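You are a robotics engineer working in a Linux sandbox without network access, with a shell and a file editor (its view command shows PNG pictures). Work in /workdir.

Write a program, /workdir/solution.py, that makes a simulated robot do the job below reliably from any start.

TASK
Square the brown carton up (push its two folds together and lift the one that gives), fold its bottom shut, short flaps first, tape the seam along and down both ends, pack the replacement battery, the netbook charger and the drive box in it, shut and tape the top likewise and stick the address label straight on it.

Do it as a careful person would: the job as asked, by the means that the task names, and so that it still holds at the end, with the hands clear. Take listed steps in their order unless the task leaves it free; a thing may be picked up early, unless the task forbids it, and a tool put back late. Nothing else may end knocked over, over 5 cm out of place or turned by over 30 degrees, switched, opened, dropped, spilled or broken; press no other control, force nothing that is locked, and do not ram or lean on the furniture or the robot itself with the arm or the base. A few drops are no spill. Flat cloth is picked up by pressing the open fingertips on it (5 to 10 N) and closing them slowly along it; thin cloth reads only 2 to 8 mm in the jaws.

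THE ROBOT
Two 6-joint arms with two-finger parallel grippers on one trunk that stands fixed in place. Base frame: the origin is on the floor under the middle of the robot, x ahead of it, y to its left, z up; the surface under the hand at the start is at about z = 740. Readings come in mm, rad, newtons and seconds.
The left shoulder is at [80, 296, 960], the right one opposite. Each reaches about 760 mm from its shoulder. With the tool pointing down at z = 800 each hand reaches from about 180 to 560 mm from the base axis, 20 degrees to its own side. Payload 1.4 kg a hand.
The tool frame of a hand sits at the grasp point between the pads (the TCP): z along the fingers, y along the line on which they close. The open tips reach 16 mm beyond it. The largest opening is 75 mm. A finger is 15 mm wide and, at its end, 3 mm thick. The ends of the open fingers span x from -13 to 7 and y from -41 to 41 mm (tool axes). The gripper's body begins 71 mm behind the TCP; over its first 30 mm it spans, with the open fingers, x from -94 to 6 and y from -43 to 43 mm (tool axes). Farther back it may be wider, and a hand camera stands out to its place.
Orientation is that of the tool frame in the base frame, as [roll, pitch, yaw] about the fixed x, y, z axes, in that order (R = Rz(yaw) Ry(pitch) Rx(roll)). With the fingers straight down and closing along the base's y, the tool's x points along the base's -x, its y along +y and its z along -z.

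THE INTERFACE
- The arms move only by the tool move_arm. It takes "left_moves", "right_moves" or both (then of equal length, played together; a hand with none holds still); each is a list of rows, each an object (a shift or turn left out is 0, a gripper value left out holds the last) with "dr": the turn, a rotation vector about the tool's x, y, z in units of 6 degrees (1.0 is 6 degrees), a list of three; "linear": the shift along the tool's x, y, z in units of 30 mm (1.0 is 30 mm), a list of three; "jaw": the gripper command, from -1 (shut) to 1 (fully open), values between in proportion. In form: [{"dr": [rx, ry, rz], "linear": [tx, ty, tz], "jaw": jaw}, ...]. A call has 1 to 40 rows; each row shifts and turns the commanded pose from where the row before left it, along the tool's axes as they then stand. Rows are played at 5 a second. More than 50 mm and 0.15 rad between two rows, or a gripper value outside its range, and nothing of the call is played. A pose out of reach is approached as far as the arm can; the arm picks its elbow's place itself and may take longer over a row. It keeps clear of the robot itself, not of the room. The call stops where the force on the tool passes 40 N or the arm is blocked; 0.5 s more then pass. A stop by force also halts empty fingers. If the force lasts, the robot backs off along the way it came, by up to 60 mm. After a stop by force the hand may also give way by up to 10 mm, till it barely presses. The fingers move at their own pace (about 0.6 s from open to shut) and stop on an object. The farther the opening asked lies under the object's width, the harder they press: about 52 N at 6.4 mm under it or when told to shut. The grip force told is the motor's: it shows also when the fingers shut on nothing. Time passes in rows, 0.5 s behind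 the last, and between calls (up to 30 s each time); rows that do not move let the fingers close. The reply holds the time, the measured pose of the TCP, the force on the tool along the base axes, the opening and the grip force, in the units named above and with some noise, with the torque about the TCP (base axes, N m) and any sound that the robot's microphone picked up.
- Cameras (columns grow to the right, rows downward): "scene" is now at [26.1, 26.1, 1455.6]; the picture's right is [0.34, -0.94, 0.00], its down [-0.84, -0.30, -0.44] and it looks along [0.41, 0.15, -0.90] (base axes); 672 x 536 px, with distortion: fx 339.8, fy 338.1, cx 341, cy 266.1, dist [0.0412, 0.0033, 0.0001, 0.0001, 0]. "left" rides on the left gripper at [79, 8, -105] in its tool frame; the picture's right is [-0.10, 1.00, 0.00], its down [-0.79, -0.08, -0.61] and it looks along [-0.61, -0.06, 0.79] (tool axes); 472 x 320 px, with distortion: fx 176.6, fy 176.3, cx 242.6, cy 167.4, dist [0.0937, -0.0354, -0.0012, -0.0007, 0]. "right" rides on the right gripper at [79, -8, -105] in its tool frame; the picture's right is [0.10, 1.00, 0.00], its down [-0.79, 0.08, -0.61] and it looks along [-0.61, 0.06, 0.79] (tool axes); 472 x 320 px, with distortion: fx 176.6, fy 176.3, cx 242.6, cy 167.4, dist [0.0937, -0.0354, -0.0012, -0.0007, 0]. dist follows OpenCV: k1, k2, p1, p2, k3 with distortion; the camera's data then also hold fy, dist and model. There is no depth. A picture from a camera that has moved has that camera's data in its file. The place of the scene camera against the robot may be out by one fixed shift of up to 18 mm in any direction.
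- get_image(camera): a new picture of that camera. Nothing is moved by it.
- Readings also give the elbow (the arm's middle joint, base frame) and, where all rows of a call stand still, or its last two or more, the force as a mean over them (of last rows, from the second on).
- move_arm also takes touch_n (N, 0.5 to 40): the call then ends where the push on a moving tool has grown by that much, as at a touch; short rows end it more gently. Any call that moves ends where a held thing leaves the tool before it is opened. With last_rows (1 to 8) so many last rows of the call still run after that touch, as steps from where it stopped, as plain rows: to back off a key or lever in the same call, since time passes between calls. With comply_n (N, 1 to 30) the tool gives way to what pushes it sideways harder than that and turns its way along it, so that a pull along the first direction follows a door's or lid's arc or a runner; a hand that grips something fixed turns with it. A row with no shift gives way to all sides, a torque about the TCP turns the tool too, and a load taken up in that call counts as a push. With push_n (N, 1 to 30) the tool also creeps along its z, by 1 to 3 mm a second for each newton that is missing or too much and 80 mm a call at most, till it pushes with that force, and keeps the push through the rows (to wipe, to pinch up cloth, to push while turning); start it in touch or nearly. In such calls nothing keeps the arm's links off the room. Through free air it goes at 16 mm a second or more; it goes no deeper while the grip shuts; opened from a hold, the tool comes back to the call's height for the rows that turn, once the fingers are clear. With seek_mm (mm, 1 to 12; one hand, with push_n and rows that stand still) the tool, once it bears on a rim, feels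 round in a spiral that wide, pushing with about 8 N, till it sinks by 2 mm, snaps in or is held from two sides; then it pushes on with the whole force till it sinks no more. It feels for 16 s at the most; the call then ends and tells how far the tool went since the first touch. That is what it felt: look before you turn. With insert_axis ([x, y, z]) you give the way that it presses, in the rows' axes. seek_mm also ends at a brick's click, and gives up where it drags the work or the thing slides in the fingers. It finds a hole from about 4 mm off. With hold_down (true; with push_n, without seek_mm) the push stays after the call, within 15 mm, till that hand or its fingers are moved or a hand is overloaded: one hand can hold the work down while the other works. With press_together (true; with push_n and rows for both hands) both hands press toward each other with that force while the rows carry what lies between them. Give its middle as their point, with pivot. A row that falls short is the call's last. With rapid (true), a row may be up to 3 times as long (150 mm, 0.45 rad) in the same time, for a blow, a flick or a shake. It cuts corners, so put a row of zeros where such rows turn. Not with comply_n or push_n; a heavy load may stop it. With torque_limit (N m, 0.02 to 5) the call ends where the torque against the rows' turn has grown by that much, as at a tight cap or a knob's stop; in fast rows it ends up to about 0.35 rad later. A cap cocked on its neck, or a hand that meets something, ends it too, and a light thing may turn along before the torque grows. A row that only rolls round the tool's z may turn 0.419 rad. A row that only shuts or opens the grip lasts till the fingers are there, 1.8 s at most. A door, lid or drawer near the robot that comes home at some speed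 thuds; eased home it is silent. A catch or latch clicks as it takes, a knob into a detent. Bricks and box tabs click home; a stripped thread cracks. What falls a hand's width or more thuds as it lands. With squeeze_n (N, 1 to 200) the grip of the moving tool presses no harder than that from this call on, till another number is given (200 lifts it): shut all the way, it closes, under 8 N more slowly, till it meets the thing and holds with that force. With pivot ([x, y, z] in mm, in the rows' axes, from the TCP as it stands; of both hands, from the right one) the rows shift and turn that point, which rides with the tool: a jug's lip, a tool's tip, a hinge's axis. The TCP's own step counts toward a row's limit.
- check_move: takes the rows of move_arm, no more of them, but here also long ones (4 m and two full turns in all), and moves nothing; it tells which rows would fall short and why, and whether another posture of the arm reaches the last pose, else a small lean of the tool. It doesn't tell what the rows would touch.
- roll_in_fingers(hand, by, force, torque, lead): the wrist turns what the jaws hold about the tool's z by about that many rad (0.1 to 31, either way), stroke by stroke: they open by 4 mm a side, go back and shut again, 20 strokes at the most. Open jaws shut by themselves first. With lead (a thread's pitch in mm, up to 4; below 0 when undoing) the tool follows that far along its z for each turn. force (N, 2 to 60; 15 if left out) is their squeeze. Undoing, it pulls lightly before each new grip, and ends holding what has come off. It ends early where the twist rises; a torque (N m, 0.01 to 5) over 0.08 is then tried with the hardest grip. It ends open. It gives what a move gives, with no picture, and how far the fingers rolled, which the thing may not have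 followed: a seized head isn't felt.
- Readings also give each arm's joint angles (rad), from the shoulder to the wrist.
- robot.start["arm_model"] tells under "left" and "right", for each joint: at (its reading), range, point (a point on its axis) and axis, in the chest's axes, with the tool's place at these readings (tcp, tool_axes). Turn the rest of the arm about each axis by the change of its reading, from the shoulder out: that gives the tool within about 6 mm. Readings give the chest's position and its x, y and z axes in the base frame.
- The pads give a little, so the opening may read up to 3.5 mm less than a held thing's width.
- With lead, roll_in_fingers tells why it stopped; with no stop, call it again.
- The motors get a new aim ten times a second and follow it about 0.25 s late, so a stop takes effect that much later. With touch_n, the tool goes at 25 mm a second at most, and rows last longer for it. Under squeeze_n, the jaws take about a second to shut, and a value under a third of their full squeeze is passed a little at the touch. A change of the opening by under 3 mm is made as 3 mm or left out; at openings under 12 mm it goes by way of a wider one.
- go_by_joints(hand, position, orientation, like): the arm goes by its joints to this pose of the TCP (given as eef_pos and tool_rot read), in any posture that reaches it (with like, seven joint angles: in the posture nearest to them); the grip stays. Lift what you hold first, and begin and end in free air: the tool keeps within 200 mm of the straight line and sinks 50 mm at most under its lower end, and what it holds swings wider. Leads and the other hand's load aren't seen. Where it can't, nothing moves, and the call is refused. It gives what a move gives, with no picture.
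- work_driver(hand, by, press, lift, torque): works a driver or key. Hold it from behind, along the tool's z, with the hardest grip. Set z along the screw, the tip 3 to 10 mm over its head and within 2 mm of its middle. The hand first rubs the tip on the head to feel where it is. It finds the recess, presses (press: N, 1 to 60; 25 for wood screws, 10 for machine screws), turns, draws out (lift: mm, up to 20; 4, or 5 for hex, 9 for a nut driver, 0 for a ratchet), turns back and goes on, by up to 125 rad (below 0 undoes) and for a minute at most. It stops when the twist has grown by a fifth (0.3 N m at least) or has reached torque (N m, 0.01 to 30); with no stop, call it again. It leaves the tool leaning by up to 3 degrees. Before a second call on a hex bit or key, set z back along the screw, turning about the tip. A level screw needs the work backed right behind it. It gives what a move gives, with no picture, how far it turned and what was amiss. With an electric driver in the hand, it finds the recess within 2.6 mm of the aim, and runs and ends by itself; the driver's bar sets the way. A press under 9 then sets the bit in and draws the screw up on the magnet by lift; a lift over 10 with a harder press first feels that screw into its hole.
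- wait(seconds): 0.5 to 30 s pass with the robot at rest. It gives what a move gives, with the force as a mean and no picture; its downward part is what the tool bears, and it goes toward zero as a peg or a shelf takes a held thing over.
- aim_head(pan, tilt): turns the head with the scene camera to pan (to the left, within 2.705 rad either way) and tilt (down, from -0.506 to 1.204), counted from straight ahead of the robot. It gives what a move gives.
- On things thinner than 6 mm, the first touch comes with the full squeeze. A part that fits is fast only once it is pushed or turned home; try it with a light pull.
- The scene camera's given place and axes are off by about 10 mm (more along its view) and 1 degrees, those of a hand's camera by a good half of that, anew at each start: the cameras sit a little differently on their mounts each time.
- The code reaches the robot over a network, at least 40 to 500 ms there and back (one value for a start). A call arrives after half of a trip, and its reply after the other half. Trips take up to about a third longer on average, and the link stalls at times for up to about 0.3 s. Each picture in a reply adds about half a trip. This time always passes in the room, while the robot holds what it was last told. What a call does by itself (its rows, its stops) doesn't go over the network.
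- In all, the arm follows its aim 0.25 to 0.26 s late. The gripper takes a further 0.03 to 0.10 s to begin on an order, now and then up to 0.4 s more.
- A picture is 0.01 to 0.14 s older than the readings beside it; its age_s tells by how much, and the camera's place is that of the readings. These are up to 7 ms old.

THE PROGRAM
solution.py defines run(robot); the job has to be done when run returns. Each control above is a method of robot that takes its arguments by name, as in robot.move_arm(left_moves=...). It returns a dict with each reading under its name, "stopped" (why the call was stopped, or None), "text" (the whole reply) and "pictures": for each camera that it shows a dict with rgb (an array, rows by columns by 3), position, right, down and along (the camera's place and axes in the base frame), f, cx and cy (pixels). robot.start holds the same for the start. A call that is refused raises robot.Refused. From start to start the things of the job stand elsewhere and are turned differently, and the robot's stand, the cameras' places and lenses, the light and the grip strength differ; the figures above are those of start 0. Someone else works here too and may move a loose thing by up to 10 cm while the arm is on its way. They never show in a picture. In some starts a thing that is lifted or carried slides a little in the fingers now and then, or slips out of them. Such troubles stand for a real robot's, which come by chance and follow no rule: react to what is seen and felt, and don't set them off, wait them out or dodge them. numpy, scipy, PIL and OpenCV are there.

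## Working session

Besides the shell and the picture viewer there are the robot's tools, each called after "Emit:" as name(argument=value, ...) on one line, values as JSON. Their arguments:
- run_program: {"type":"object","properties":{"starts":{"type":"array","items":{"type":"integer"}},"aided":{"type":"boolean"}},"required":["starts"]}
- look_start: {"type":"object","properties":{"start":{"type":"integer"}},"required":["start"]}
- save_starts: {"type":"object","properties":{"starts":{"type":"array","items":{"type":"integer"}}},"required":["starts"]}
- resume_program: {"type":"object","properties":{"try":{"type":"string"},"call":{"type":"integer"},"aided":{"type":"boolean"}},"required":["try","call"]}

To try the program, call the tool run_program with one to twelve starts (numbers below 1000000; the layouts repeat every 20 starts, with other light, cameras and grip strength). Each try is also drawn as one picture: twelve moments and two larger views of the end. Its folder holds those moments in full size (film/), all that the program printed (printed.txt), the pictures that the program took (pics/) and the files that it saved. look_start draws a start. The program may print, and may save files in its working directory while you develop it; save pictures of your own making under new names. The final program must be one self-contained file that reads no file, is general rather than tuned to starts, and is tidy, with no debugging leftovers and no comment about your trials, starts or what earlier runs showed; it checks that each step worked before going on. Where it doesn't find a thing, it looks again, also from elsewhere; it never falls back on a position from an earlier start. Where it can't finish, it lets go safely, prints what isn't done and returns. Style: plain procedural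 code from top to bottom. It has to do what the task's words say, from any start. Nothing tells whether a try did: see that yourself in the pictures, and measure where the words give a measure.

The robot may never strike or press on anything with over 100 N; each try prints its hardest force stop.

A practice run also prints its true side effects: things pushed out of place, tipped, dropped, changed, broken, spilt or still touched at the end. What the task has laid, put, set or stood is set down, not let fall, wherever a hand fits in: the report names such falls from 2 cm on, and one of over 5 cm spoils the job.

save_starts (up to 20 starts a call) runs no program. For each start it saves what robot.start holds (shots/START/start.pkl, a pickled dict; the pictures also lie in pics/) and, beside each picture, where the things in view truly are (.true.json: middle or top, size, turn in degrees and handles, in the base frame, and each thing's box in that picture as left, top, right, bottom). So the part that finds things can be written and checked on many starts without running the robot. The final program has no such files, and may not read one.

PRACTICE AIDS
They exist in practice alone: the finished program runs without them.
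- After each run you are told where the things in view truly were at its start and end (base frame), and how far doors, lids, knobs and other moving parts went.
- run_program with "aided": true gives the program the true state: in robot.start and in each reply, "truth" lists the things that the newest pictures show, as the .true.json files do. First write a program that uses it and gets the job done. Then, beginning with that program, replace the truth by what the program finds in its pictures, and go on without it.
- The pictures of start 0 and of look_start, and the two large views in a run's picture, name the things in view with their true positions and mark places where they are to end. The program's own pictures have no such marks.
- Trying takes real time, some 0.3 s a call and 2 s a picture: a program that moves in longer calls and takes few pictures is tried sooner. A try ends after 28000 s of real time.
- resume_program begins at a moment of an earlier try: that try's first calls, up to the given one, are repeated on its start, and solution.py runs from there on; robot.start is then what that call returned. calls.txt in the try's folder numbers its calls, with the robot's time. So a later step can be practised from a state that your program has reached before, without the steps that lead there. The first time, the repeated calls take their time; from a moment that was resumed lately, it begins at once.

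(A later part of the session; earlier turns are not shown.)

```bash
cd /workdir; cat src/fold.py src/tape.py
```

```text
# ---------------------------------------------------------------- folding the flaps
# In the frame of the standing carton, x runs along the seam. Flaps 0 and 1 are the short ones, 2 and 3 the long ones.

SHANK = np.r_[2:6, 8:20]
BROKEN = 52         # how far a short flap is bent at first


def sprung_back(angle):
    """Where a flap comes to rest after it has been folded to an angle."""
    return np.clip(0.654 * (angle - 11), 0, 90)


def on_flap(rim, flap, angle):
    """Where the fingertips bear on a flap that is folded in by an angle."""
    hinge, inward, _ = hinges(rim)[flap]
    along, onward = flap_axes(inward, angle)
    return hinge + along * np.interp(angle, [0, 90, 135], [58, 50, 54] if flap < 2 else [56, 50, 50]) - onward * 4


def behind(rim, flap, angle, off=4):
    """Where the fingertips back the carton: low on a flap that still stands, else on the wall under it."""
    hinge, inward, _ = hinges(rim)[flap]
    return hinge - inward * off + (flap_axes(inward, angle)[0] * 16 if angle < 35 else -Z * 10)


def ranked_tools(arm, state, stages, best_way, R=tools((0, 15, 30, 45, 60, 72))):
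    """Orientations for the fingers in the carton's frame, best first, their scores and the arm's balls.

    Each stage is the carton's parts and the place of the fingertips, which alone may touch it."""
    cost = 13 * size(R[:, :, 2] - unit(best_way))
    ease = np.full(len(R), 30.0)
    for parts, point in stages:
        R, cost, ease = (a[ease > 0] for a in (R, cost, ease))
        pose = placed(state, tip_pose(point, R))
        gap = thing_gap(body(arm, joints_for(arm, *pose)[0], 0), SimpleNamespace(model=parts, state=state))
        ease = np.min([ease, ease_of(arm, pose, ("table",), NOBODY, 0, ITEMS + ("carton",)), 10 + 3 * gap[:, SHANK].min(1), gap[:, 20:].min(1)], axis=0)
    best = np.argsort(cost - ease)[:min(25, (ease > 0).sum())]
    poses = placed(state, tip_pose(np.array([point for _, point in stages]), R[best, None]))
    return R[best], (ease - cost)[best], body(arm, joints_for(arm, *poses)[0], 0)


def best_pair(left, right):
    """The score and the orientations of the best pair out of two rankings, with the arms clear of each other."""
    if not len(left[0]) or not len(right[0]):
        return -99, None
    gap = ball_gap(left[2][:, None], right[2])
    gap[..., :12] += 12
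    score = (left[1][:, None] + right[1] + np.minimum(left[1][:, None], right[1])) / 3 + np.minimum(gap.min((2, 3)) - 45, 0)
    i, k = np.unravel_index(score.argmax(), score.shape)
    return score[i, k], (left[0][i], right[0][k])


def flaps_by_hand(state, flaps):
    """Two opposite flaps, the left hand's first."""
    return sorted(flaps, key=lambda flap: -(frame_of(state)[1] @ hinges(0)[flap][0])[1])


def square_on(flap):
    """Orientations in which both open fingers meet a short flap alike."""
    inward = hinges(0)[flap][1]
    return np.array([tool_axes(inward * lean - Z, inward * camera_side) for lean in (0.6, 0.85) for camera_side in (1, -1)])


def folding_ease(states, rim):
    """How well the hands reach the short flaps square on, for each of the carton's states."""
    states = np.c_[states[:, :2], states[:, 2] % 180]
    return np.min([np.max([least_ease(arm, states, [tip_pose(on_flap(rim, flap, angle), R) for angle in (-20, 45, 148)], 40)
                           for R in square_on(flap)], axis=0) for arm, flap in zip(bot.arms.values(), (1, 0))], axis=0)


def short_flap_tools(state):
    """Until its bottom is taped the carton shears away from any push that is not square on."""
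    rankings = []
    for arm, flap in zip(bot.arms.values(), flaps_by_hand(state, (0, 1))):
        stages = [(standing([state[3], max(a, 0), max(a, 0), 0, 0, 0]), on_flap(state[3], flap, a)) for a in (90, -20, 0, 45, 135)]
        rankings.append(ranked_tools(arm, state, stages, hinges(0)[flap][1] * 0.6 - Z, square_on(flap)))
    return best_pair(*rankings)


def long_flap_tools(state):
    rankings = []
    for arm, flap in zip(bot.arms.values(), flaps_by_hand(state, (2, 3))):
        fold = [(standing([state[3], 90, 90, max(a, 0) * (flap == 2), max(a, 0) * (flap == 3), 0]), on_flap(state[3], flap, a)) for a in (-20, 0, 90)]
        anvil = [(standing([state[3], 90, 90, 0, 0, 0]), behind(state[3], flap, angle)) for angle in (50, 50, 0)]
        rankings.append(ranked_tools(arm, state, fold + anvil if arm.side == "left" else anvil + fold, hinges(0)[flap][1] - Z * 0.8))
    return best_pair(*rankings)


def folding_place(rim):
    """A place on the way from the work place to the robot's middle where the short flaps can be folded."""
    states = states_between(bot.work, vec(370, np.clip(bot.work[1], -60, 60), 90), 16)
    clear = room_for(states, balls_of([part(Z * 40, (113, 73, 40), CARD)]))[0]
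    return states[np.argmax([min(short_flap_tools(np.r_[state, rim])[0], gap, 16) - k / 3 for k, (state, gap) in enumerate(zip(states, clear))])]


def drag(goal):
    """Pinch an upright long flap and slide the standing carton to a goal."""
    carton = things["carton"]
    side, camera_side, lean, shift = grid_of((1, -1), (1, -1), range(-40, 41, 10), (-60, 0, 60)).T
    for _ in range(6):
        inset = 48 * np.sin(np.radians(carton.state[np.where(side > 0, 7, 6)]))
        grips = np.c_[shift, side * (71.5 - inset), 0 * side + carton.state[3] + 48], turn(Y, lean) @ tool_axes(-Z, X * camera_side[:, None])
        goal = facing(carton.state, goal)
        if apart(carton.state, goal) < 12:
            return
        states, options = way_round(carton.state, goal, 16), []
        for arm in bot.arms.values():
            ease = ease_of(arm, placed(states[:, None], raised(grips, 42)), (), NOBODY, 48, ITEMS + ("carton",))
            ease[0] = np.min([ease_of(arm, placed(carton.state, raised(grips, z)), ("carton",), NOBODY, 48) for z in (0, 55)], axis=0)
            ease = np.minimum.accumulate(ease)
            score = (ease > 3).sum(0) * 10 + ease[-1].clip(0, 12) - np.abs(lean) / 20 - np.abs(shift) / 30
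            options.append((score.max(), arm, score.argmax(), states[(ease[:, score.argmax()] > 3).sum() - 1]))
        score, arm, k, end = max(options, key=lambda option: option[0])
        print('drag',carton.state[:3],end,arm.side,side[k],camera_side[k],lean[k],shift[k],round(score),len(states))
        if score < 15:
            break
        grip = grips[0][k], grips[1][k]
        clear(swept(carton.state, end, (113, 73, 30)))
        park(other(arm))
        arm.jaw = 48
        reach(arm, placed(carton.state, raised(grip, 55)))
        if not still_there("carton"):
            continue
        go(arm, *placed(carton.state, grip), step=8)
        settle(arm)
        set_jaw(arm, 0, squeeze_n=30)
        if 0.5 < arm.width < 8:
            follow((arm, [placed(state, raised(grip, 2)) for state in way_round(carton.state, end)]), learn=False)
            if lag(arm) < 15:
                settle(arm)
            carton.state[:3] = end
        cshow('dragged',DBG.aid); brief(arm)
        set_jaw(arm, 48)
        let_off(arm, Z * 55)
        locate("carton")
    raise Trouble("the carton could not be slid to its place")


def pinch_ease(arm, state, flap, grips):
    """How well each grip bends a short flap in and leaves it again."""
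    hinge, inward, _ = hinges(state[3])[flap]
    others = SimpleNamespace(state=state, model=[piece for k, piece in enumerate(standing(state[3:])) if k // 3 != flap])
    ease = []
    for angle, drawn in ((0, 50), (0, 0), (30, 0), (30, 50), (BROKEN, 0)):
        poses = placed(state, within((hinge, turn(np.cross(Z, inward), angle)), backed(grips, drawn)))
        ease += [ease_of(arm, poses, (), NOBODY, 36, ("carton",)), thing_gap(body(arm, joints_for(arm, *poses)[0], 36), others).min(-1) + 4]
    return np.min(ease, axis=0)


def break_flap(flap):
    """Pinch a short flap and bend it in between the long ones. Until that is done the open carton shears away from any push."""
    carton = things["carton"]
    camera_side, lean, shift = grid_of((1, -1), range(-48, 49, 8), range(-48, 49, 12)).T
    grips = np.c_[0 * shift, shift, 0 * shift + 50], turn(X, lean) @ tool_axes(-Z, Y * camera_side[:, None])
    scores = {side: pinch_ease(arm, carton.state, flap, grips).clip(None, 18) - np.abs(lean) / 15 - np.abs(shift) / 20 for side, arm in bot.arms.items()}
    arm = bot.arms[max(SIDES, key=lambda side: scores[side].max())]
    k = scores[arm.side].argmax(); print('break',flap,arm.side,[s.max().round() for s in scores.values()],camera_side[k],lean[k],shift[k])
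    if scores[arm.side].max() < -6:
        return drag(folding_place(carton.state[3]))
    hinge, inward, _ = hinges(carton.state[3])[flap]
    rest = sprung_back(BROKEN)
    poses = [placed(carton.state, within((hinge, turn(np.cross(Z, inward), angle)), picked(grips, k)))
             for angle in np.r_[np.linspace(carton.state[4 + flap], BROKEN, 18), np.linspace(BROKEN, rest, 8)]]
    park(other(arm))
    arm.jaw = 36
    reach(arm, backed(poses[0], 50))
    if not still_there("carton"):
        return
    go(arm, *poses[0], step=8, learn=False)
    set_jaw(arm, 0, squeeze_n=40); cshow('pinched',DBG.aid); brief(arm)
    if 0.5 < arm.width < 8:
        press(arm, poses[:18], -Z * 3); cshow('bent',DBG.aid); brief(arm)
        press(arm, poses[18:], np.zeros(3))
        carton.state[4 + flap] = rest
    set_jaw(arm, 36)
    go(arm, *backed(arm.goal, 50), step=10, learn=False); cshow('broken',DBG.aid)
    locate("carton")


def tip_path(state, R, points):
    return [placed(state, tip_pose(point, R)) for point in points]


def flap_move(arm, state, flap, R, last, angle):
    """The move that takes a flap on from one angle to the next, with the push that it is felt to need."""
    inward = frame_of(state)[1] @ hinges(0)[flap][1]
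    before, after = np.interp([last, angle], *(([state[4 + flap], 45 + max(state[4 + flap], 0) * 0.6], [0, 5.6]) if flap < 2 else ([0, 18, 30], [0, 8.5, 7.5])))
    push = turn(np.cross(Z, inward), angle - last) @ (0.75 * felt(arm) + 0.25 * before * flap_axes(inward, last)[1])
    along, onward = flap_axes(inward, angle)
    push = push + (after - before) * onward - along * (push @ along) / 2
    return arm, tip_path(state, R, [on_flap(state[3], flap, a) for a in np.linspace(last, angle, 4)[1:]]), push * min(1, 14 / size(push))


def come_to_flaps(choose, flaps, jaw):
    """Bring the fingers before two opposite flaps. Tells the arm, its flap and its orientation for each."""
    carton = things["carton"]
    for _ in range(4):
        score, pair = choose(carton.state)
        if score < 4 or flaps != (0, 1):
            drag(folding_place(carton.state[3]) if flaps == (0, 1) else bot.work)
            score, pair = choose(carton.state)
        print('tools',round(score),*[x for R in pair for x in ((R[:,2]*10).round(),(R[:,0]*10).round())])
        hands = list(zip(bot.arms.values(), flaps_by_hand(carton.state, flaps), pair))
        for arm, flap, R in hands:
            arm.jaw = jaw
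            travel(arm, placed(carton.state, tip_pose(on_flap(carton.state[3], flap, -28), R)))
        settle(*bot.arms.values())
        if still_there("carton"):
            return hands
    raise Trouble("the carton does not stay in its place")


def leave_flaps(hands):
    follow(*[(arm, line(arm.goal, raised(backed(arm.goal, 55), 25))) for arm, _, _ in hands], learn=False)


def fold_short_flaps():
    """Fold both short flaps far in at once, or down on what is packed, so that they spring back to level."""
    carton = things["carton"]
    for flap in (0, 1) * 3:
        if carton.state[3] > 120 and carton.state[4 + flap] < 14:
            break_flap(flap)
    hands = come_to_flaps(short_flap_tools, (0, 1), 40)
    state = carton.state
    first = int(np.clip(min(state[4:6]), 0, 80) // 10 * 10)

    def sweep(angles):
        follow(*[(arm, tip_path(state, R, [on_flap(state[3], flap, a) for a in angles(flap)]), np.zeros(3)) for arm, flap, R in hands],
               learn=False, rest=0)

    sweep(lambda flap: np.linspace(-22, first, 5 + first // 6))
    reached, going = np.zeros(2), hands; print('state',state); cshow('swept',DBG.aid); [brief(a) for a,_,_ in hands]
    angles = list(range(first, 141, 10)) + [148, 148]
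    for last, angle in zip(angles, angles[1:]):
        if not going or follow(*[flap_move(arm, state, flap, R, last, angle) for arm, flap, R in going], learn=False):
            break
        for arm, flap, _ in going:
            reached[flap] = angle - max(lag(arm) - 4, 0)
        if angle in (30,50,140,148): cshow('sh%d'%angle,DBG.aid); print('    ',reached,*[x for a,_,_ in hands for x in (felt(a),(pose_of(a)[0]-a.goal[0]).round())])
        going = [hand for hand in going if lag(hand[0]) < (25 if angle < 125 else 11)]
        if len(going) < 2 and angle < 125:
            break
    call("wait", seconds=1)
    state[4:6] = np.maximum(state[4:6], sprung_back(reached))
    sweep(lambda flap: np.linspace(reached[flap] - 8, max(reached[flap] - 90, -20), 9))
    leave_flaps(hands)
    cshow('off',DBG.aid)
    return min(reached) > 128


def crease(hand, backer, far):
    """Fold a long flap to an angle, with the other hand behind the carton."""
    (arm, flap, R), (anvil, opposite, anvil_R), state = hand, backer, things["carton"].state
    angles = [a for a in (0, 5, 10, 15, 21, 27, 34, 44, 55, 65, 75, 85, 92, 92) if min(state[4 + flap], 40) - 6 < a <= far]
    before, at = tip_path(state, R, [on_flap(state[3], flap, angles[0] + a) for a in (-25, 0)])
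    slope = np.tan(np.radians(state[4 + opposite] + 8)) if state[4 + opposite] < 35 else 0.1
    near, backing = tip_path(state, anvil_R, [behind(state[3], opposite, state[4 + opposite], off) for off in (20, 4)])
    inward = frame_of(state)[1] @ hinges(0)[flap][1]
    follow((arm, line(arm.goal, before, 10)), (anvil, line(anvil.goal, near, 10)))
    settle(arm, anvil)
    follow((arm, line(before, at, 6)), (anvil, line(near, backing, 6)))
    for last, angle in zip(angles, angles[1:]):
        move = flap_move(arm, state, flap, R, last, angle)
        went = not follow(move, (anvil, [backing], -(inward + Z * slope) * max(move[2] @ inward, 0)), learn=False) and lag(arm) < 24
        if angle in(15,34,55): cshow('lg%d'%angle,DBG.aid); print('    ',*[x for a in (arm,anvil) for x in (felt(a),(pose_of(a)[0]-a.goal[0]).round())])
        if not went:
            break
    if went and far > 90:
        call("wait", seconds=2)
    state[4 + flap] = went * np.interp(far, [34, 92], [16, 53])
    path = tip_path(state, R, [on_flap(state[3], flap, a) for a in np.linspace(angle, state[4 + flap] - 20, 7)[1:]])
    follow((arm, path, np.zeros(3)), (anvil, [backing] * 4 + line(backing, near, 8), np.zeros(3)), learn=False)
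    cshow('off',DBG.aid)


def fold_long_flaps():
    """Crease the long flaps so that they stay half shut.

    A push on a stiff flap tips the empty carton unless it is backed as high up, so there the first flap is only broken
    until the second is done. A flap that catches on the edge of a short one is free once the other has pressed that down."""
    first, second = sorted(come_to_flaps(long_flap_tools, (2, 3), 0), key=lambda hand: hand[1])
    state = things["carton"].state
    for hand, backer, far in ((first, second, 34 if state[3] > 120 else 92), (second, first, 92), (first, second, 92)):
        if state[4 + hand[1]] < far * 0.45:
            crease(hand, backer, far)
    leave_flaps((first, second))
    return min(state[6:8]) > 41

# ---------------------------------------------------------------- taping
# The tape is laid along +x of the standing carton's frame: up the first end wall, over the top and down the last.

ROLLER = vec(141, -50.3, 29)        # its middle, in the gun's frame
UP_THE_FIRST_END = [(-140, -36, 78, 0, 0), (-134, -36, 78, 0, 0), (-126, -36, 78, 1, 0), (-125, -36, 78, 6, 0), (-125, -26, 76, 6, 1),
                    (-125, -13, 74, 5, 1), (-126, -11, 73, 0, 1), (-126, 18, 72, 0, 0), (-102, 19, 70, 0, 0), (-97, 13, 70, 0, -1),
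                    (-95, 12, 69, 1, -6), (-85, 12, 68, 1, -11)]
ALONG_THE_TOP = [(-55, 12, 65, 1, -11), (-20, 12, 60, 1, -11), (15, 12, 55, 1, -11), (55, 12, 49, 1, -11)]
DOWN_THE_LAST_END = [(85, 12, 45, 1, -10), (98, 12, 44, 1, -6),
                     (100, 13, 43, 0, -1), (112, 17, 42, 0, 0), (130, 12, 42, 0, 0), (129, -14, 42, 0, 0), (125, -17, 42, -1, 0),
                     (125, -19, 42, -6, 0), (125, -32, 43, -6, -1), (125, -44, 44, -6, -1), (126, -42, 46, -1, 0), (127, -40, 58, -1, 0),
                     (135, -40, 72, 0, 0), (160, -35, 72, 0, 0)]


def gun_grip(lean, camera_side, x):
    """A hand's pose on the gun's handle, in the gun's frame."""
    return vec(x, -18, 29), tool_axes(turn(-Y, lean) @ -Z, X * camera_side)


TURNING_GRIPS = [gun_grip(lean, side, x) for side in (-1, 1) for lean, x in ((15, -52), (25, -52), (5, -57), (-5, -63))]
ASTRIDE = np.array([turn(Y, lean) @ tool_axes(-Z, X * side) for lean in range(-45, 46, 15) for side in (1, -1)])     # a finger on each long flap


def rolling(grip, roller, elevation):
    """The hand that holds the gun with its roller at a place and its handle raised by an angle."""
    axes = turn(-Y, elevation) @ axes_of(-X, Z, Y)
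    return roller + axes @ (grip[0] - ROLLER), axes @ grip[1]


def tape_poses(grip, top):
    """The hand at the turning points of a run of tape."""
    return [rolling(grip, vec(x, 0, top + z), elevation) for x, z, elevation in (
        (-138, -40, 78), (-125, -40, 78), (-125, 12, 72), (-85, 12, 68), (-20, 12, 60), (55, 12, 49), (100, 12, 44), (125, 12, 43), (125, -48, 44), (135, -48, 72))]


def with_gun(grip):
    return imagined(bot.arms["right"], holds=held_balls(MODELS["gun"], grip, 40), jaw=22)


def holding_push(state, top, first):
    """The holding hand pushes against the roller, lest the carton tip. It needs more to hold the flaps down too, and on the empty carton."""
    return frame_of(state)[1] @ vec(-1.5 if first else 4, 0, -9 - 4 * first - 3 * (top > 120))


def holder(state, top, grip, first):
    """The ease and the pose of the left hand that holds the carton down for the first or the second half of the run.

    It stays near the seam, or the roller's push would turn the carton about it."""
    if first:
        tilt, camera_side, along = grid_of(range(15, 61, 5), (1, -1), range(0, 81, 10)).T
        poses = tip_pose(np.c_[along, 0 * along, top + 0 * along], turn(Y, tilt) @ tool_axes(-Z, X * camera_side[:, None]))
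    else:
        R = tools((20, 35, 50, 62), 30, 45)
        poses = on_spots([vec(x, y, top - 3) for x, y in ((-90, 0), (-60, 0), (-75, -20), (-75, -45))], R)
    arm, stages = with_gun(grip), tape_poses(grip, top)
    partner = body(arm, joints_for(arm, *placed(state, stacked(stages[:4] if first else stages[5:])))[0]).reshape(-1, 4)
    ease = np.minimum(*[ease_of(bot.arms["left"], placed(state, raised(poses, z)), (), partner, 40 * first, ITEMS + ("carton", "gun")) for z in (0, 50)])
    ease = np.min([ease, box_gap(balls_at(poses, HAND), part(Z * top / 2, (113, 73, top / 2), CARD)).min(1) + 5,
                   pressing_ease(bot.arms["left"], placed(state, poses), holding_push(state, top, first))], axis=0)
    k = np.argmax(np.minimum(ease, 15) - tilt_of(poses[1]) / 10 - np.abs(poses[0] + poses[1] @ TIP)[:, 1] / 5)
    return ease[k], (poses[0][k], poses[1][k])


def work_place():
    """Where the long flaps are best folded and taped, and the grip on the gun for it."""
    states = grid_of(range(380, 501, 15), range(-200, 141, 20), range(140, 181, 5))
    clear, in_way = room_for(states, balls_of([part(Z * 40, (113, 73, 40), CARD)]))
    grips = [gun_grip(lean, 1, -38) for lean in (0, 10, 20)]
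    ease = np.array([least_ease(with_gun(grip), states, tape_poses(grip, 164) + tape_poses(grip, 97), 22, (), ("gun",)) for grip in grips])
    score = np.minimum(np.minimum(ease.max(0), clear - 5), 20) - in_way / 2 - np.abs(states[:, 2] - 150 - states[:, 1].clip(0) / 6) / 12
    score -= (states[:, 1] + 350 - bot.table[1]).clip(0) / 30
    options, flat = [], things["carton"]
    for _ in range(40):
        k = score.argmax()
        grip = grips[ease[:, k].argmax()]
        new_thing("carton", *states[k], model=taped(94))
        rest = min([label_plan()[0] + 5] + [holder(states[k], top, grip, first)[0] for first in (True, False) for top in (164, 97)])
        options.append((min(ease[:, k].max(), clear[k], rest, 14) - len(options) / 20, states[k], grip,ease[:,k],clear[k],rest))
        score = score - (14 - min(rest, 14)) * np.exp(-apart(states, states[k]) / 25) / 2 - 99 * (apart(states, states[k]) == 0)
        if options[-1][0] > 12:
            break
    things["carton"] = flat
    print('work',len(options),*[max(options, key=lambda option: option[0])[i] for i in (1,3,4,5)])
    return max(options, key=lambda option: option[0])[1:3]


def lifting_ease(states, grip):
    poses = placed(states, grip)
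    return np.minimum(*[ease_of(bot.arms["right"], pose, ("table",), NOBODY, 50, ITEMS + ("gun", "carton")) for pose in (poses, backed(poses, 55))])


def turning_ease(starts, ends):
    """For each of the turning grips, how well it takes the gun from some states to others."""
    return np.array([np.minimum(lifting_ease(starts, grip), lifting_ease(ends, grip)) for grip in TURNING_GRIPS])


def gun_home():
    return things["gun"].state if bot.home is None else bot.home


def gun_room(states):
    """How much room the gun has in each of some states. It keeps off the work place, and off the table's unseen part on the right."""
    balls = placed_balls(states, balls_of(MODELS["gun"], 40))
    work = part(vec(*bot.work[:2], TABLE), (150, 120, 99), CARD, 1, turn(Z, bot.work[2]))
    return np.min([box_gap(balls, work), gaps(balls, skip=ITEMS + ("gun", "carton", "table")), on_table(balls) + 40,
                   balls[..., 1] - gun_home()[1] + 195], axis=(0, 2))


def ready_place():
    """Where the gun is laid, turned to the left, so that the hand can take it the way it needs for taping."""
    home = gun_home()
    states = home + grid_of(range(-120, 61, 15), range(-60, 61, 15), range(20, 111, 10))
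    ease = np.min([lifting_ease(states, bot.grip), turning_ease(home[None], states).max(0), gun_room(states)], axis=0)
    k=np.argmax(np.minimum(ease, 20) - apart(states, home) / 30); print('ready',home,states[k],ease[k])
    return states[np.argmax(np.minimum(ease, 20) - apart(states, home) / 30)]


def take_gun(grip):
    left, right = bot.arms.values()
    park(left)
    if not any(take(right, "gun", grip, 50, vec(21.5), 200, (4.5, vec(20, 0, 29))) for _ in range(4)):
        raise Trouble("the tape gun could not be gripped")
    if bot.home is None:
        bot.home = right.held.state
    go(right, *raised(right.goal, 40), step=8)


def turn_gun(goal):
    """Lay the gun down in another state. Where it has fallen badly, it is first drawn nearer or laid down on the way."""
    for _ in range(5):
        now = things["gun"].state
        stop, ease = goal, turning_ease(now[None], goal[None])[:, 0]
        if ease.max() < 0:
            stops = goal + grid_of(range(-60, 91, 30), range(-60, 61, 30), range(-180, 180, 20))
            eases = np.minimum(turning_ease(now[None], stops), np.minimum(turning_ease(stops, goal[None]).max(0), gun_room(stops)))
            stop, ease = stops[eases.max(0).argmax()], eases[:, eases.max(0).argmax()]
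        print('turn gun',now,stop,ease)
        if ease.max() < 0:
            slide("gun", np.r_[now[:2] + unit(gun_home()[:2] - now[:2]) * 110, now[2]], [vec(35 + x, 9 + y, 55) for x, y in ((-22, 0), (22, 0), (0, 22), (0, -22))], 0, 7)
            continue
        clear(placed_balls(stop, balls_of(MODELS["gun"])))
        take_gun(TURNING_GRIPS[np.minimum(ease, 25).argmax()])
        put_down(bot.arms["right"], stop)
        if stop is goal:
            return
    raise Trouble("the tape gun is out of reach")


def roll(state, top, grip, stops, off, rips):
    """Take the roller through stops: its place along the seam and over the top, the handle's rise, and its push along and up.

    off is by how much the pressed roller has been found to run beside its command; it is kept up to date, and so is the carton's place.
    The tape is heard to rip off its roll while it is being laid; rips counts this for the first end, the top and the last end."""
    right = bot.arms["right"]
    for last, stop in zip(stops, stops[1:]):
        (origin, axes), push = frame_of(state), vec(stop[3], 0, stop[4])
        steps = np.linspace(last[:3], stop[:3], int(size((vec(*stop) - last)[:3] * vec(1, 1, 2)) / 5) + 3)[1:]
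        path = [placed(state, rolling(grip, vec(x, 0, top + z) - off, elevation)) for x, z, elevation in steps]
        bot.heard = ""
        stopped = follow((right, path, axes @ push), learn=False, rest=2)
        rips[1 + (stop[0] > 120) - (stop[0] < -120)] += bot.heard.count("rip")
        rips[1] *= "snap" not in bot.heard or stop[0] > 120
        p, R = pose_of(right)
        error = (p + R @ right.point - origin) @ axes - vec(stop[0], 0, top + stop[1])
        print('  ',stop[:2],error.round(),(felt(right)@axes).round())
        if stopped or size(error) > 22:
            raise Trouble("the tape gun ran off its way")
        off += 0.5 * error * (np.abs(push) < 3) * (size(push) >= 3)
        state[:2] += axes[:2, 0] * error[0] * 0.5 * (abs(push[0]) >= 3)


def can_be_taped(state, top):
    return apart(state, bot.work) < 14 or 2 < min(least_ease(with_gun(bot.grip), state[None, :3], tape_poses(bot.grip, top), 22, (), ("gun",))[0],
                                                  *[holder(state[:3], top, bot.grip, first)[0] for first in (True, False)])


def first_in_reach(arm, poses):
    return poses[np.minimum(ease_of(arm, stacked(poses), without=("carton",)), 5).argmax()]


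def tape():
    """Hold the long flaps shut and run a strip of tape along their seam and down both ends."""
    left, right = bot.arms.values()
    carton = things["carton"]
    if carton.model is not standing:
        return
    if carton.state[6:8].mean() > 70:
        tell_apart(carton.state, [(standing, (carton.state[3], 90, 90, angle, angle, 0)) for angle in (52, 90)])
        carton = things["carton"]
    carton.state[2] = facing(bot.work, carton.state)[2]
    top, grip = carton.state[3] + 3, bot.grip
    if not can_be_taped(carton.state, top):
        clear(swept(carton.state, bot.work, (113, 73, 30)))
        slide("carton", bot.work, [Z * (top + 12)], 60, 4, ASTRIDE)
    if lifting_ease(things["gun"].state[None], grip)[0] < 0:
        turn_gun(ready_place())
    take_gun(grip)
    for _ in range(3):
        state = carton.state[:3].copy()
        if not can_be_taped(state, top):
            raise Trouble("the carton is out of the tape gun's reach")
        first, second = (placed(state, holder(state, top, grip, first)[1]) for first in (True, False))
        travel(right, first_in_reach(right, [placed(state, rolling(grip, vec(-150, 0, top + z), 75)) for z in (25, 10, -5, -20, -35)]))
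        left.jaw = 68
        reach(left, first_in_reach(left, [raised(first, z) for z in (78, 68, 58, 50)]))
        if still_there("carton"):
            break
    else:
        raise Trouble("the carton does not stay in its place")
    go(left, *raised(first, 36), step=8)
    left.jaw = 30
    stopped = follow((left, line(left.goal, first, 5), -Z * 7), ramp=68, learn=False) or press(left, [first] * 5, holding_push(state, top, True), slack=True); brief(left); print(tilt_of(first[1]),(first[0]-frame_of(state)[0])@frame_of(state)[1]); cshow('held',DBG.aid)
    if stopped or lag(left) > 24 or abs(pose_of(left)[0][2] - first[0][2]) > 12:
        raise Trouble("the long flaps could not be held shut")
    carton.state[6:8] = 90
    settle(right)
    grip = grip_seen(right, "gun", grip, ("right", "left", "scene")); heldshow()
    right.point = (ROLLER - grip[0]) @ grip[1]
    for x, z in ((-150, -56), (-140, -36)):
        go(right, *placed(state, rolling(grip, vec(x, 0, top + z), 78)), step=7)
    brief(right); settle(right, within=3); brief(right)
    off, rips = np.zeros((2, 3))
    roll(state, top, grip, UP_THE_FIRST_END, off, rips)
    snap('left','t1')
    let_off(left, Z * 45)
    left.jaw = 0
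    park(left)
    roll(state, top, grip, UP_THE_FIRST_END[-1:] + ALONG_THE_TOP, off, rips)
    reach(left, raised(second, 30))
    go(left, *second, step=6, learn=False)
    press(left, [second] * 5, holding_push(state, top, False), slack=True); brief(left); print(tilt_of(second[1]),(second[0]-frame_of(state)[0])@frame_of(state)[1])
    roll(state, top, grip, ALONG_THE_TOP[-1:] + DOWN_THE_LAST_END, off, rips)
    right.point = TIP
    let_off(left, Z * 50)
    park(left)
    carton.state[:3], right.held.grip = state, grip
    bot.rips = np.maximum(bot.rips, rips); print('rips',rips)
    if (bot.rips < (1, 5, 2)).any():
        raise Trouble("the tape did not stick all the way")
    bot.rips = np.zeros(3)
    new_thing("carton", *state, model=taped(top - 3))
    put_down(right, right.held.state)
    locate("carton")
```

```bash
cd /workdir; cat src/pack.py src/label.py
```

```text
# ---------------------------------------------------------------- packing
# All three items lie on the carton's floor, where the short flaps can be folded down over them.

SLOTS = {"battery": vec(0, 32), "charger": vec(58, -13), "drive box": vec(-50, -18)}
FLOOR = 7.5


def laying(name, slot):
    """Ways to lay an item in a slot of the carton, leaning away from the wall: the grips, the item's poses, the hand's clearance and their costs."""
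    half = MODELS[name][0][2]
    grips = item_grips(name, range(-30, 31, 6), range(-21, 22, 7) if name == "battery" else range(-27, 28, 9))
    k, about_turn, lean = grid_of(range(len(grips[0])), (0, 180), (15,) if name == "battery" else range(0, 26, 5)).astype(int).T
    grips = picked(grips, k)
    laid = np.r_[slot, FLOOR] + Z * half[1] * np.sin(np.radians(lean))[:, None], turn(X, lean * np.sign(slot[1])) @ turn(Z, about_turn)
    balls = balls_at(within(laid, grips), hand_balls(2 * half[1] + 8)[SHANK])
    gap = ((vec(110, 70) - np.abs(balls[..., :2])).min(-1) - balls[..., 3] + 7 * (SHANK < 12)).min(1)
    cost = np.abs(grips[0][:, 0] + 8 * grips[1][:, 0, 2]) / 20 + lean / 20
    keep = gap > 4
    return picked(grips, keep), picked(laid, keep), gap[keep], cost[keep]


def entering(arm, state, name, laid, grip):
    """The hand high over the carton, where it leans to its shoulder to reach, then inside it over the slot, then at the slot."""
    outward = unit((state[..., :3] - vec(80, 296 if arm.side == "left" else -296, 0)) * vec(1, 1, 0))
    origin, axes = placed(state, (laid[0] * vec(0.5, 0.5, 0), laid[1]))
    axes = turn(np.cross(outward, Z), 18.0) @ axes
    over = origin + Z * (182 + np.abs(axes[..., 2, :]) @ (MODELS[name][0][2] * vec(1, 1, 0)))[..., None], axes
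    inside = laid[0] * vec(1, 0.7, 1) + Z * 60, laid[1]
    return [within(pose, grip) for pose in (over, placed(state, inside), placed(state, laid))]


def packing_score(arm, states, name, way):
    """How well each way does for each state of the carton. The wrist too must pass between the flaps."""
    grips, laid, gap, cost = way
    poses = entering(arm, states[:, None], name, laid, grips)
    ease = np.min([ease_of(arm, pose, (), NOBODY, 60, ITEMS + ("carton",)) for pose in poses], axis=0)
    wrist = body(arm, joints_for(arm, *poses[-1])[0], holds=())[..., 20:24, :]
    origin, axes = frame_of(states[:, None])
    wrist[..., :3] = (wrist[..., :3] - origin[..., None, :]) @ axes
    inside = (vec(110, 70) - np.abs(wrist[..., :2])).min(-1)
    wrist_gap = (corner_gap(inside, wrist[..., 2] - 164) - wrist[..., 3]).min(-1) + 6
    return np.minimum(np.minimum(ease + 4, 14), np.minimum(gap, wrist_gap)) - cost


def packing_plan(states):
    """For each state of the carton, how well the left hand can pack it, and how the slots are then mirrored."""
    mirrors = grid_of((1, -1), (1, -1))
    scores = np.array([np.min([packing_score(bot.arms["left"], states, name, laying(name, slot * mirror)).max(1) for name, slot in SLOTS.items()], axis=0)
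                       for mirror in mirrors])
    return scores.max(0), mirrors[scores.argmax(0)]


def packing_place():
    """Where the upright carton can be packed and its short flaps folded."""
    states = grid_of(range(320, 401, 20), range(0, 121, 20), np.arange(30, 83, 7.5))
    footprint = balls_of([part(Z * 40, (113, 73, 40), CARD)])
    clear, in_way = room_for(states, footprint)
    ease = np.min([folding_ease(states, 94), clear - 15, on_table(placed_balls(states, footprint)).min(1)], axis=0).clip(None, 15)
    cost = 3 * in_way + apart(states, facing(states, bot.work)) / 40
    score = np.full(len(states), -np.inf)
    for batch in np.array_split(np.argsort(cost - ease), 30):
        if score.max() < (ease - cost)[batch[0]]:
            packing = [3 * packing_plan(states[batch] + shift)[0] for shift in (vec(0, 5, -3), vec(5, -5, 3))]
            score[batch] = np.min(packing + [ease[batch]], axis=0) - cost[batch]
    return states[score.argmax()]


def packing_grips(state):
    """For each item, the grips by which the left hand can best pack it."""
    mirror, grips = packing_plan(state[None])[1][0], {}
    for name, slot in SLOTS.items():
        way = laying(name, slot * mirror)
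        grips[name] = picked(way[0], np.argsort(-packing_score(bot.arms["left"], state[None], name, way)[0])[:10])
    return grips


def snug(arm, pose, way):
    """Push the battery that the hand has just laid against the wall, with shut fingers that swing about the wrist.

    If they come down on it, they start from farther off."""
    wrist = pose[0] + pose[1] @ vec(-44, 0, -167)
    *starts, end = [(wrist + swing @ (pose[0] - wrist) + Z * 3, swing @ pose[1]) for swing in turn(np.cross(Z, way), vec(15, 21, 2.5))]
    set_jaw(arm, 0)
    for start in starts:
        if start is not starts[0]:
            go(arm, *raised(arm.goal, 30), step=6, learn=False)
        go(arm, *raised(start, 30), step=6)
        settle(arm); brief(arm,'s0')
        go(arm, *start, step=6, learn=False); brief(arm,'s1')
        if pose_of(arm)[0][2] < start[0][2] + 8:
            break
    press(arm, line(start, end, 4) + [end] * 2, way * 2); brief(arm,'s2')
    press(arm, line(end, raised(starts[0], 25), 6), np.zeros(3))


def pack_item(name, slot):
    """Put an item in its slot, or first where the hand can take it for that. A packed item no longer counts among the things."""
    carton, way = things["carton"], laying(name, slot)
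    scores = {side: packing_score(arm, carton.state[None, :3], name, way)[0] for side, arm in bot.arms.items()}
    reachable = {side: scores[side] + np.minimum(grip_ease(arm, name, things[name].state[None], way[0])[0] - 6, 0) * 2 for side, arm in bot.arms.items()}
    arm = bot.arms[max(SIDES, key=lambda side: reachable[side].max())]
    print('pack',name,slot,arm.side,[v.max().round() for v in (*scores.values(),*reachable.values())])
    enough = min(scores["left"].max() - 1.5, 6)
    if reachable[arm.side].max() < enough:
        move_item(name, swept(carton.state, carton.state, (130, 100, 30)), picked(way[0], scores["left"] > enough), items_after(name))
        return
    grip, laid = (picked(poses, reachable[arm.side].argmax()) for poses in way[:2])
    park(other(arm))
    if not take_item(arm, name, grip):
        return
    go(arm, *raised(arm.goal, 45), step=10)
    locate("carton")
    reach(arm, entering(arm, carton.state[:3], name, laid, grip)[0])
    grip = grip_seen(arm, name, grip, (arm.side,))
    above, inside, end = entering(arm, carton.state[:3], name, laid, grip)
    go(arm, *above, step=8)
    go(arm, *inside, step=9)
    settle(arm)
    axes = frame_of(carton.state)[1]
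    for _ in range(3):
        go(arm, *raised(end, 26), step=6)
        settle(arm)
        go(arm, *raised(end, 2), step=6, learn=False)
        brief(arm); nearest(arm)
        if lag(arm) < 9:
            break
        end = end[0] + 4 * axes[:, :2] @ np.sign(slot), end[1]
    set_down(arm, end, 2 * MODELS[name][0][2][1] + 11)
    to_wall = axes[:, 1] * np.sign(slot[1])
    go(arm, end[0] + Z * 32 + to_wall * 2, step=5, learn=False); brief(arm,'up')
    settle(arm, within=4)
    if name == "battery":
        snug(arm, end, to_wall)
    go(arm, *inside, step=8)
    go(arm, *above, step=12)
    laidshow(arm,name)


def reaching_ease(name, without=()):
    return max(grip_ease(arm, name, things[name].state[None], item_grips(name), without).max() for arm in bot.arms.values())


def make_way(name):
    """Draw the open carton aside where it bars the way to an item, and lay the item in a better place."""
    carton = things["carton"]
    now, free = carton.state.copy(), min(reaching_ease(name, ("carton",)), 10)
    states, footprint = now[:3] + grid_of((-40, 0, 40), range(-240, 241, 30), (0,)), balls_of([part(Z * 40, (113, 73, 40), CARD)])
    states = states[np.minimum(room_for(states, footprint)[0], on_table(placed_balls(states, footprint)).min(1)) > 12]
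    scores = []
    for state in states:
        carton.state[:3] = state
        scores.append(min(reaching_ease(name), free) - apart(state, now) / 40)
    carton.state = now
    drag(states[np.argmax(scores)])
    move_item(name, swept(bot.packing, bot.packing, (130, 100, 30)))


def pack():
    carton = things["carton"]
    for name, slot in SLOTS.items():
        for _ in range(6):
            if name not in things:
                break
            if reaching_ease(name) < min(reaching_ease(name, ("carton",)) - 5, 2):
                make_way(name)
            if packing_plan(carton.state[None, :3])[0][0] < 3:
                drag(packing_place())
            if all(item in things for item in ITEMS):
                bot.mirror = packing_plan(carton.state[None, :3])[1][0]
            pack_item(name, slot * bot.mirror)
        if name in things:
            raise Trouble("the %s could not be packed" % name)

# ---------------------------------------------------------------- the label
# It is pinched at the end that sticks out of the feeder, and laid along the seam. A label's frame has y toward its free end.

FREE = 98.0                                     # its length beyond the fingertips
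PIN = 30.0


def pinch_at(camera_side, pitch, y, z):
    return tip_pose(vec(0, y, z), pinching(camera_side, Z, pitch)[1])


def peeling_poses(camera_side, pitch):
    """The hand before the feeder, at the label and on its way off with it, in the feeder's frame."""
    return [pinch_at(camera_side, pitch, y - 67, z + 75) for y, z in ((-34, 5), (0, 2), (-4, 14), (-20, 35), (-50, 70), (-55, 135))]


def sticking_poses(camera_side, pitch):
    """The hand that brings the label's free end down on the carton and swings down about it, in the label's frame there."""
    return [pinch_at(camera_side, pitch, 57 - FREE * np.cos(a), 4 + FREE * np.sin(a) + up)
            for a, up in zip(np.radians(np.r_[pitch + 12, np.linspace(pitch + 12, 0, 13)]), [40] + [0] * 13)]


def leaving_poses(camera_side, pitch):
    """The hand that slips off the label once that is pressed on."""
    return [pinch_at(camera_side, pitch, 57 - FREE + y, 4 + z) for y, z in ((0, 3), (-8, 5), (-16, 6), (-30, 10), (-45, 28))]


def on_top(spot, pose):
    """A pose in the frame of a label that lies at a spot of the shut carton."""
    return placed(things["carton"].state, raised(placed(spot, pose), 97 - TABLE))


def fingertips(spot, R, y, z=0):
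    return on_top(spot, tip_pose(vec(0, y, z) + Z * 7.5 * np.abs(R[..., 2, :1]), R))


def pinner(arm, spot, partner):
    """The ease and the orientation of the hand that pins the label's free end down while the other lets go of it."""
    R = tools((0, 15, 30, 45, 55), 20, 30)
    ease = np.minimum(*[ease_of(arm, fingertips(spot, R, PIN, z), ("carton",), partner, 0) for z in (0, 45)])
    k = np.argmax(np.minimum(ease, 15) - tilt_of(R) / 15)
    return ease[k], R[k]


def presser(spot):
    """The arm that presses the label on, and its orientation with the fingertips side by side."""
    R, options = tools((0, 15, 30, 42), 30, 30), []
    R = R[np.abs(R[:, 2, 1]) < 0.01]
    for arm in bot.arms.values():
        ease = np.min([ease_of(arm, fingertips(spot, R, y, z), ("carton",), NOBODY, 36) for y in (-48, 48) for z in (0, 35)], axis=0)
        score = np.minimum(ease, 15) + 8 * np.abs(R[:, 0, 1]) - tilt_of(R) / 15
        options.append((score.max(), arm, R[score.argmax()]))
    return max(options, key=lambda option: option[0])[1:]


def label_plan():
    """The ease, the arm, the side of its camera and its pitch to take the label with, the spot for it, the pitch there and the other hand's orientation."""
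    options = []
    for arm in bot.arms.values():
        for camera_side in (1, -1):
            taking = max((min(ease_of(arm, placed(things["feeder"].state, stacked(peeling_poses(camera_side, pitch))), ("feeder",), NOBODY, 30, ITEMS).min(), 18)
                          - abs(pitch - 35) / 5, pitch) for pitch in range(25, 56, 5))
            for y, way, pitch in grid_of((-22, 22), (-90, 90), (35, 45)):
                spot = vec(0, y, way)
                poses = on_top(spot, stacked(sticking_poses(camera_side, pitch) + leaving_poses(camera_side, pitch)))
                ease = ease_of(arm, poses, ("carton",), NOBODY, 10).min()
                if ease > 0:
                    pressing, R = pinner(other(arm), spot, body(arm, joints_for(arm, *picked(poses, [-5, -1]))[0], 10).reshape(-1, 4))
                    options.append((min(ease, taking[0], pressing) - pitch / 10, arm, camera_side, taking[1], spot, pitch, R))
    return max(options, key=lambda option: option[0], default=(-99,))


def take_label(arm, camera_side, pitch):
    feeder = things["feeder"]
    park(other(arm))
    arm.jaw = 30
    for _ in range(3):
        reach(arm, placed(feeder.state, peeling_poses(camera_side, pitch)[0]))
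        if locate("feeder", arm.side) < 20:
            break
    tshow('feeder')
    before, at, *away = [placed(feeder.state, pose) for pose in peeling_poses(camera_side, pitch)]
    go(arm, *before, step=6)
    settle(arm)
    go(arm, *at, step=5)
    set_jaw(arm, 0, squeeze_n=40); brief(arm)
    if arm.width > 2.5:
        set_jaw(arm, 30)
        go(arm, *before, step=6, learn=False)
        raise Trouble("the jaws caught the feeder")
    follow((arm, sum((line(a, b, 6) for a, b in zip([at] + away, away)), [])), learn=False)
    arm.holds = np.array([(x, 0, z, 12) for x in (-30, 0, 30) for z in (30, 70, 105)], float)


def dab(arm, spot, R, y):
    go(arm, *fingertips(spot, R, y, 16), step=8)
    go(arm, *fingertips(spot, R, y, 2), step=6, learn=False)
    press(arm, [fingertips(spot, R, y)] * 3, -Z * 8); brief(arm)


def stick_label(arm, camera_side, spot, pitch, R):
    helper = other(arm)
    for _ in range(3):
        reach(arm, on_top(spot, sticking_poses(camera_side, pitch)[0]))
        if still_there("carton"):
            break
    above, first, *arc = [on_top(spot, pose) for pose in sticking_poses(camera_side, pitch)]
    go(arm, *above, step=8)
    go(arm, *raised(first, 12), step=6)
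    settle(arm); lshow()
    follow((arm, line(arm.goal, first, 4) + arc), learn=False); brief(arm); lshow()
    arm.holds = ()
    helper.jaw = 0
    reach(helper, fingertips(spot, R, PIN, 45))
    dab(helper, spot, R, PIN)
    arm.jaw = 8
    off = [on_top(spot, pose) for pose in leaving_poses(camera_side, pitch)]
    follow((arm, [raised(arc[-1], z) for z in (1, 2, 3)] + sum((line(a, b, 4) for a, b in zip(off, off[1:])), [])), learn=False); lshow()
    park(arm)
    let_off(helper, Z * 35)


def press_label(spot):
    arm, R = presser(spot)
    park(other(arm))
    arm.jaw = 36
    reach(arm, fingertips(spot, R, 12, 35))
    for y in (12, -10, -30, -48, 30, 48):
        dab(arm, spot, R, y)
        let_off(arm, Z * 16)
    go(arm, *raised(arm.goal, 20))


def check_label(spot):
    """Find the label on the carton and see that it lies along the seam."""
    locate("carton")
    place, axes = on_top(spot, (np.zeros(3), np.eye(3)))
    yaw = things["carton"].state[2] + spot[2]
    label = SimpleNamespace(name="label", state=vec(*place[:2], yaw), model=[part(Z * 97.5, (38, 57, 0.2), WHITE)])
    fit = refit(look("scene"), label, 35)
    print('label fit',fit,label.state,place,yaw); lshow()
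    if fit < 0.42 or abs(label.state[2] - yaw) > 10:
        raise Trouble("the label does not lie straight on the carton")


def label():
    if not any(len(arm.holds) for arm in bot.arms.values()):
        if label_plan()[0] < -3:
            slide("carton", facing(things["carton"].state, bot.work), [Z * 97], 75, 10)
        ease, *bot.labelling = label_plan()
        if ease < -10:
            raise Trouble("the label can't be brought to the carton")
        print('label',round(ease),bot.labelling[0].side,*bot.labelling[1:5])
        take_label(*bot.labelling[:3])
    arm, camera_side, _, spot, pitch, R = bot.labelling
    stick_label(arm, camera_side, spot, pitch, R)
    press_label(spot)
    check_label(spot)


def return_label():
    """Leave a label that could not be stuck on where it came from."""
    arm, camera_side, pitch = bot.labelling[:3]
    before, at, *away = [placed(things["feeder"].state, pose) for pose in peeling_poses(camera_side, pitch)]
    travel(arm, away[-1])
    go(arm, *raised(at, 4), step=8, learn=False)
    arm.holds = ()
    set_jaw(arm, 20)
    go(arm, *before, step=6, learn=False)
    park(arm)
```

```bash
cd /workdir; cat > tmp/strip.py <<'EOF'
import re,ast
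DEBUG={'cshow','brief','snap','print','flapshow','heldshow','checkpoint','tshow','lshow','nearest','laidshow','leadlog'}
def is_debug(s):
    if isinstance(s,ast.Expr):
        v=s.value
        if isinstance(v,ast.ListComp): v=v.elt
        return isinstance(v,ast.Call) and isinstance(v.func,ast.Name) and v.func.id in DEBUG
    if isinstance(s,ast.Assign): return ast.unparse(s.targets[0]).startswith('DBG')
    if isinstance(s,ast.If): return not s.orelse and all(is_debug(b) for b in s.body)
    return False
for f in open('parts.txt').read().split():
    if f=='main': continue
    src=open(f'src/{f}.py').read(); lines=src.split('\n'); cuts={}
    def walk(n):
        for field in ('body','orelse'):
            for s in getattr(n,field,[]) if isinstance(getattr(n,field,None),list) else []:
                if is_debug(s):
                    assert s.lineno==s.end_lineno
                    cuts[s.lineno]=min(cuts.get(s.lineno,999),s.col_offset)
                else: walk(s)
    walk(ast.parse(src)); out=[]
    for i,l in enumerate(lines,1):
        if i in cuts:
            l=l[:cuts[i]].rstrip().rstrip(';')
            if l.strip() in('','else:'): continue
        out.append(l)
    open(f'src/{f}.py','w').write('\n'.join(out))
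EOF
python tmp/strip.py; for f in $(cat parts.txt); do diff src_dbg/$f.py src/$f.py | grep '^>' ; done | cut -c1-170 | head -60; cat $(for f in $(cat parts.txt); do echo src/$f.py; done) | awk '{if(length($0)>140)a++; if(length($0)>130)b++; if(length($0)>120)c++} END{print a,b,c,NR}'; python -m pyflakes --version; python -m pycodestyle --version; python -m black --version
```

```text
>     reply = call("move_arm", **rows, **options)
>         stopped = None
>     fit, thing.state = max(found, key=lambda one: one[0])
>     fit, things["carton"] = max(found, key=lambda one: one[0])
>         thing.state[:3] = goal[:3]
>     stopped = go(arm, *pose, step=7, learn=False)
>     locate(held.name, arm.side)
>             score, arm, grip, goal = best_move(name, NOBODY, item_grips(name), movable, other(arm).side)
>         carton.state[:] = goal
>     both(at_left_fold(-8, -7), tip_pose(vec(259, 0, -8), turn(Y, 24) @ CAMERA_NEAR, OUTER_TIP), 0, 2, 3)
>     settle(left, right, within=1.0)
>     k = scores[arm.side].argmax()
>     set_jaw(arm, 0, squeeze_n=40)
>         press(arm, poses[:18], -Z * 3)
>     go(arm, *backed(arm.goal, 50), step=10, learn=False)
>     reached, going = np.zeros(2), hands
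>     k=np.argmax(np.minimum(ease, 20) - apart(states, home) / 30)
>     stopped = follow((left, line(left.goal, first, 5), -Z * 7), ramp=68, learn=False) or press(left, [first] * 5, holding_push(state, top, True), slack=True)
>     grip = grip_seen(right, "gun", grip, ("right", "left", "scene"))
>     press(left, [second] * 5, holding_push(state, top, False), slack=True)
>     bot.rips = np.maximum(bot.rips, rips)
>     k=best[np.argmax([score[k] + min(tipping_tools(states[k])[0], 14) for k in best])]
>         settle(arm)
>         go(arm, *start, step=6, learn=False)
>     press(arm, line(start, end, 4) + [end] * 2, way * 2)
>     go(arm, end[0] + Z * 32 + to_wall * 2, step=5, learn=False)
>     set_jaw(arm, 0, squeeze_n=40)
>     press(arm, [fingertips(spot, R, y)] * 3, -Z * 8)
>     settle(arm)
>     follow((arm, line(arm.goal, first, 4) + arc), learn=False)
>     follow((arm, [raised(arc[-1], z) for z in (1, 2, 3)] + sum((line(a, b, 4) for a, b in zip(off, off[1:])), [])), learn=False)
36 84 165 2887
python3.13: No module named pyflakes
python3.13: No module named pycodestyle
python3.13: No module named black
```

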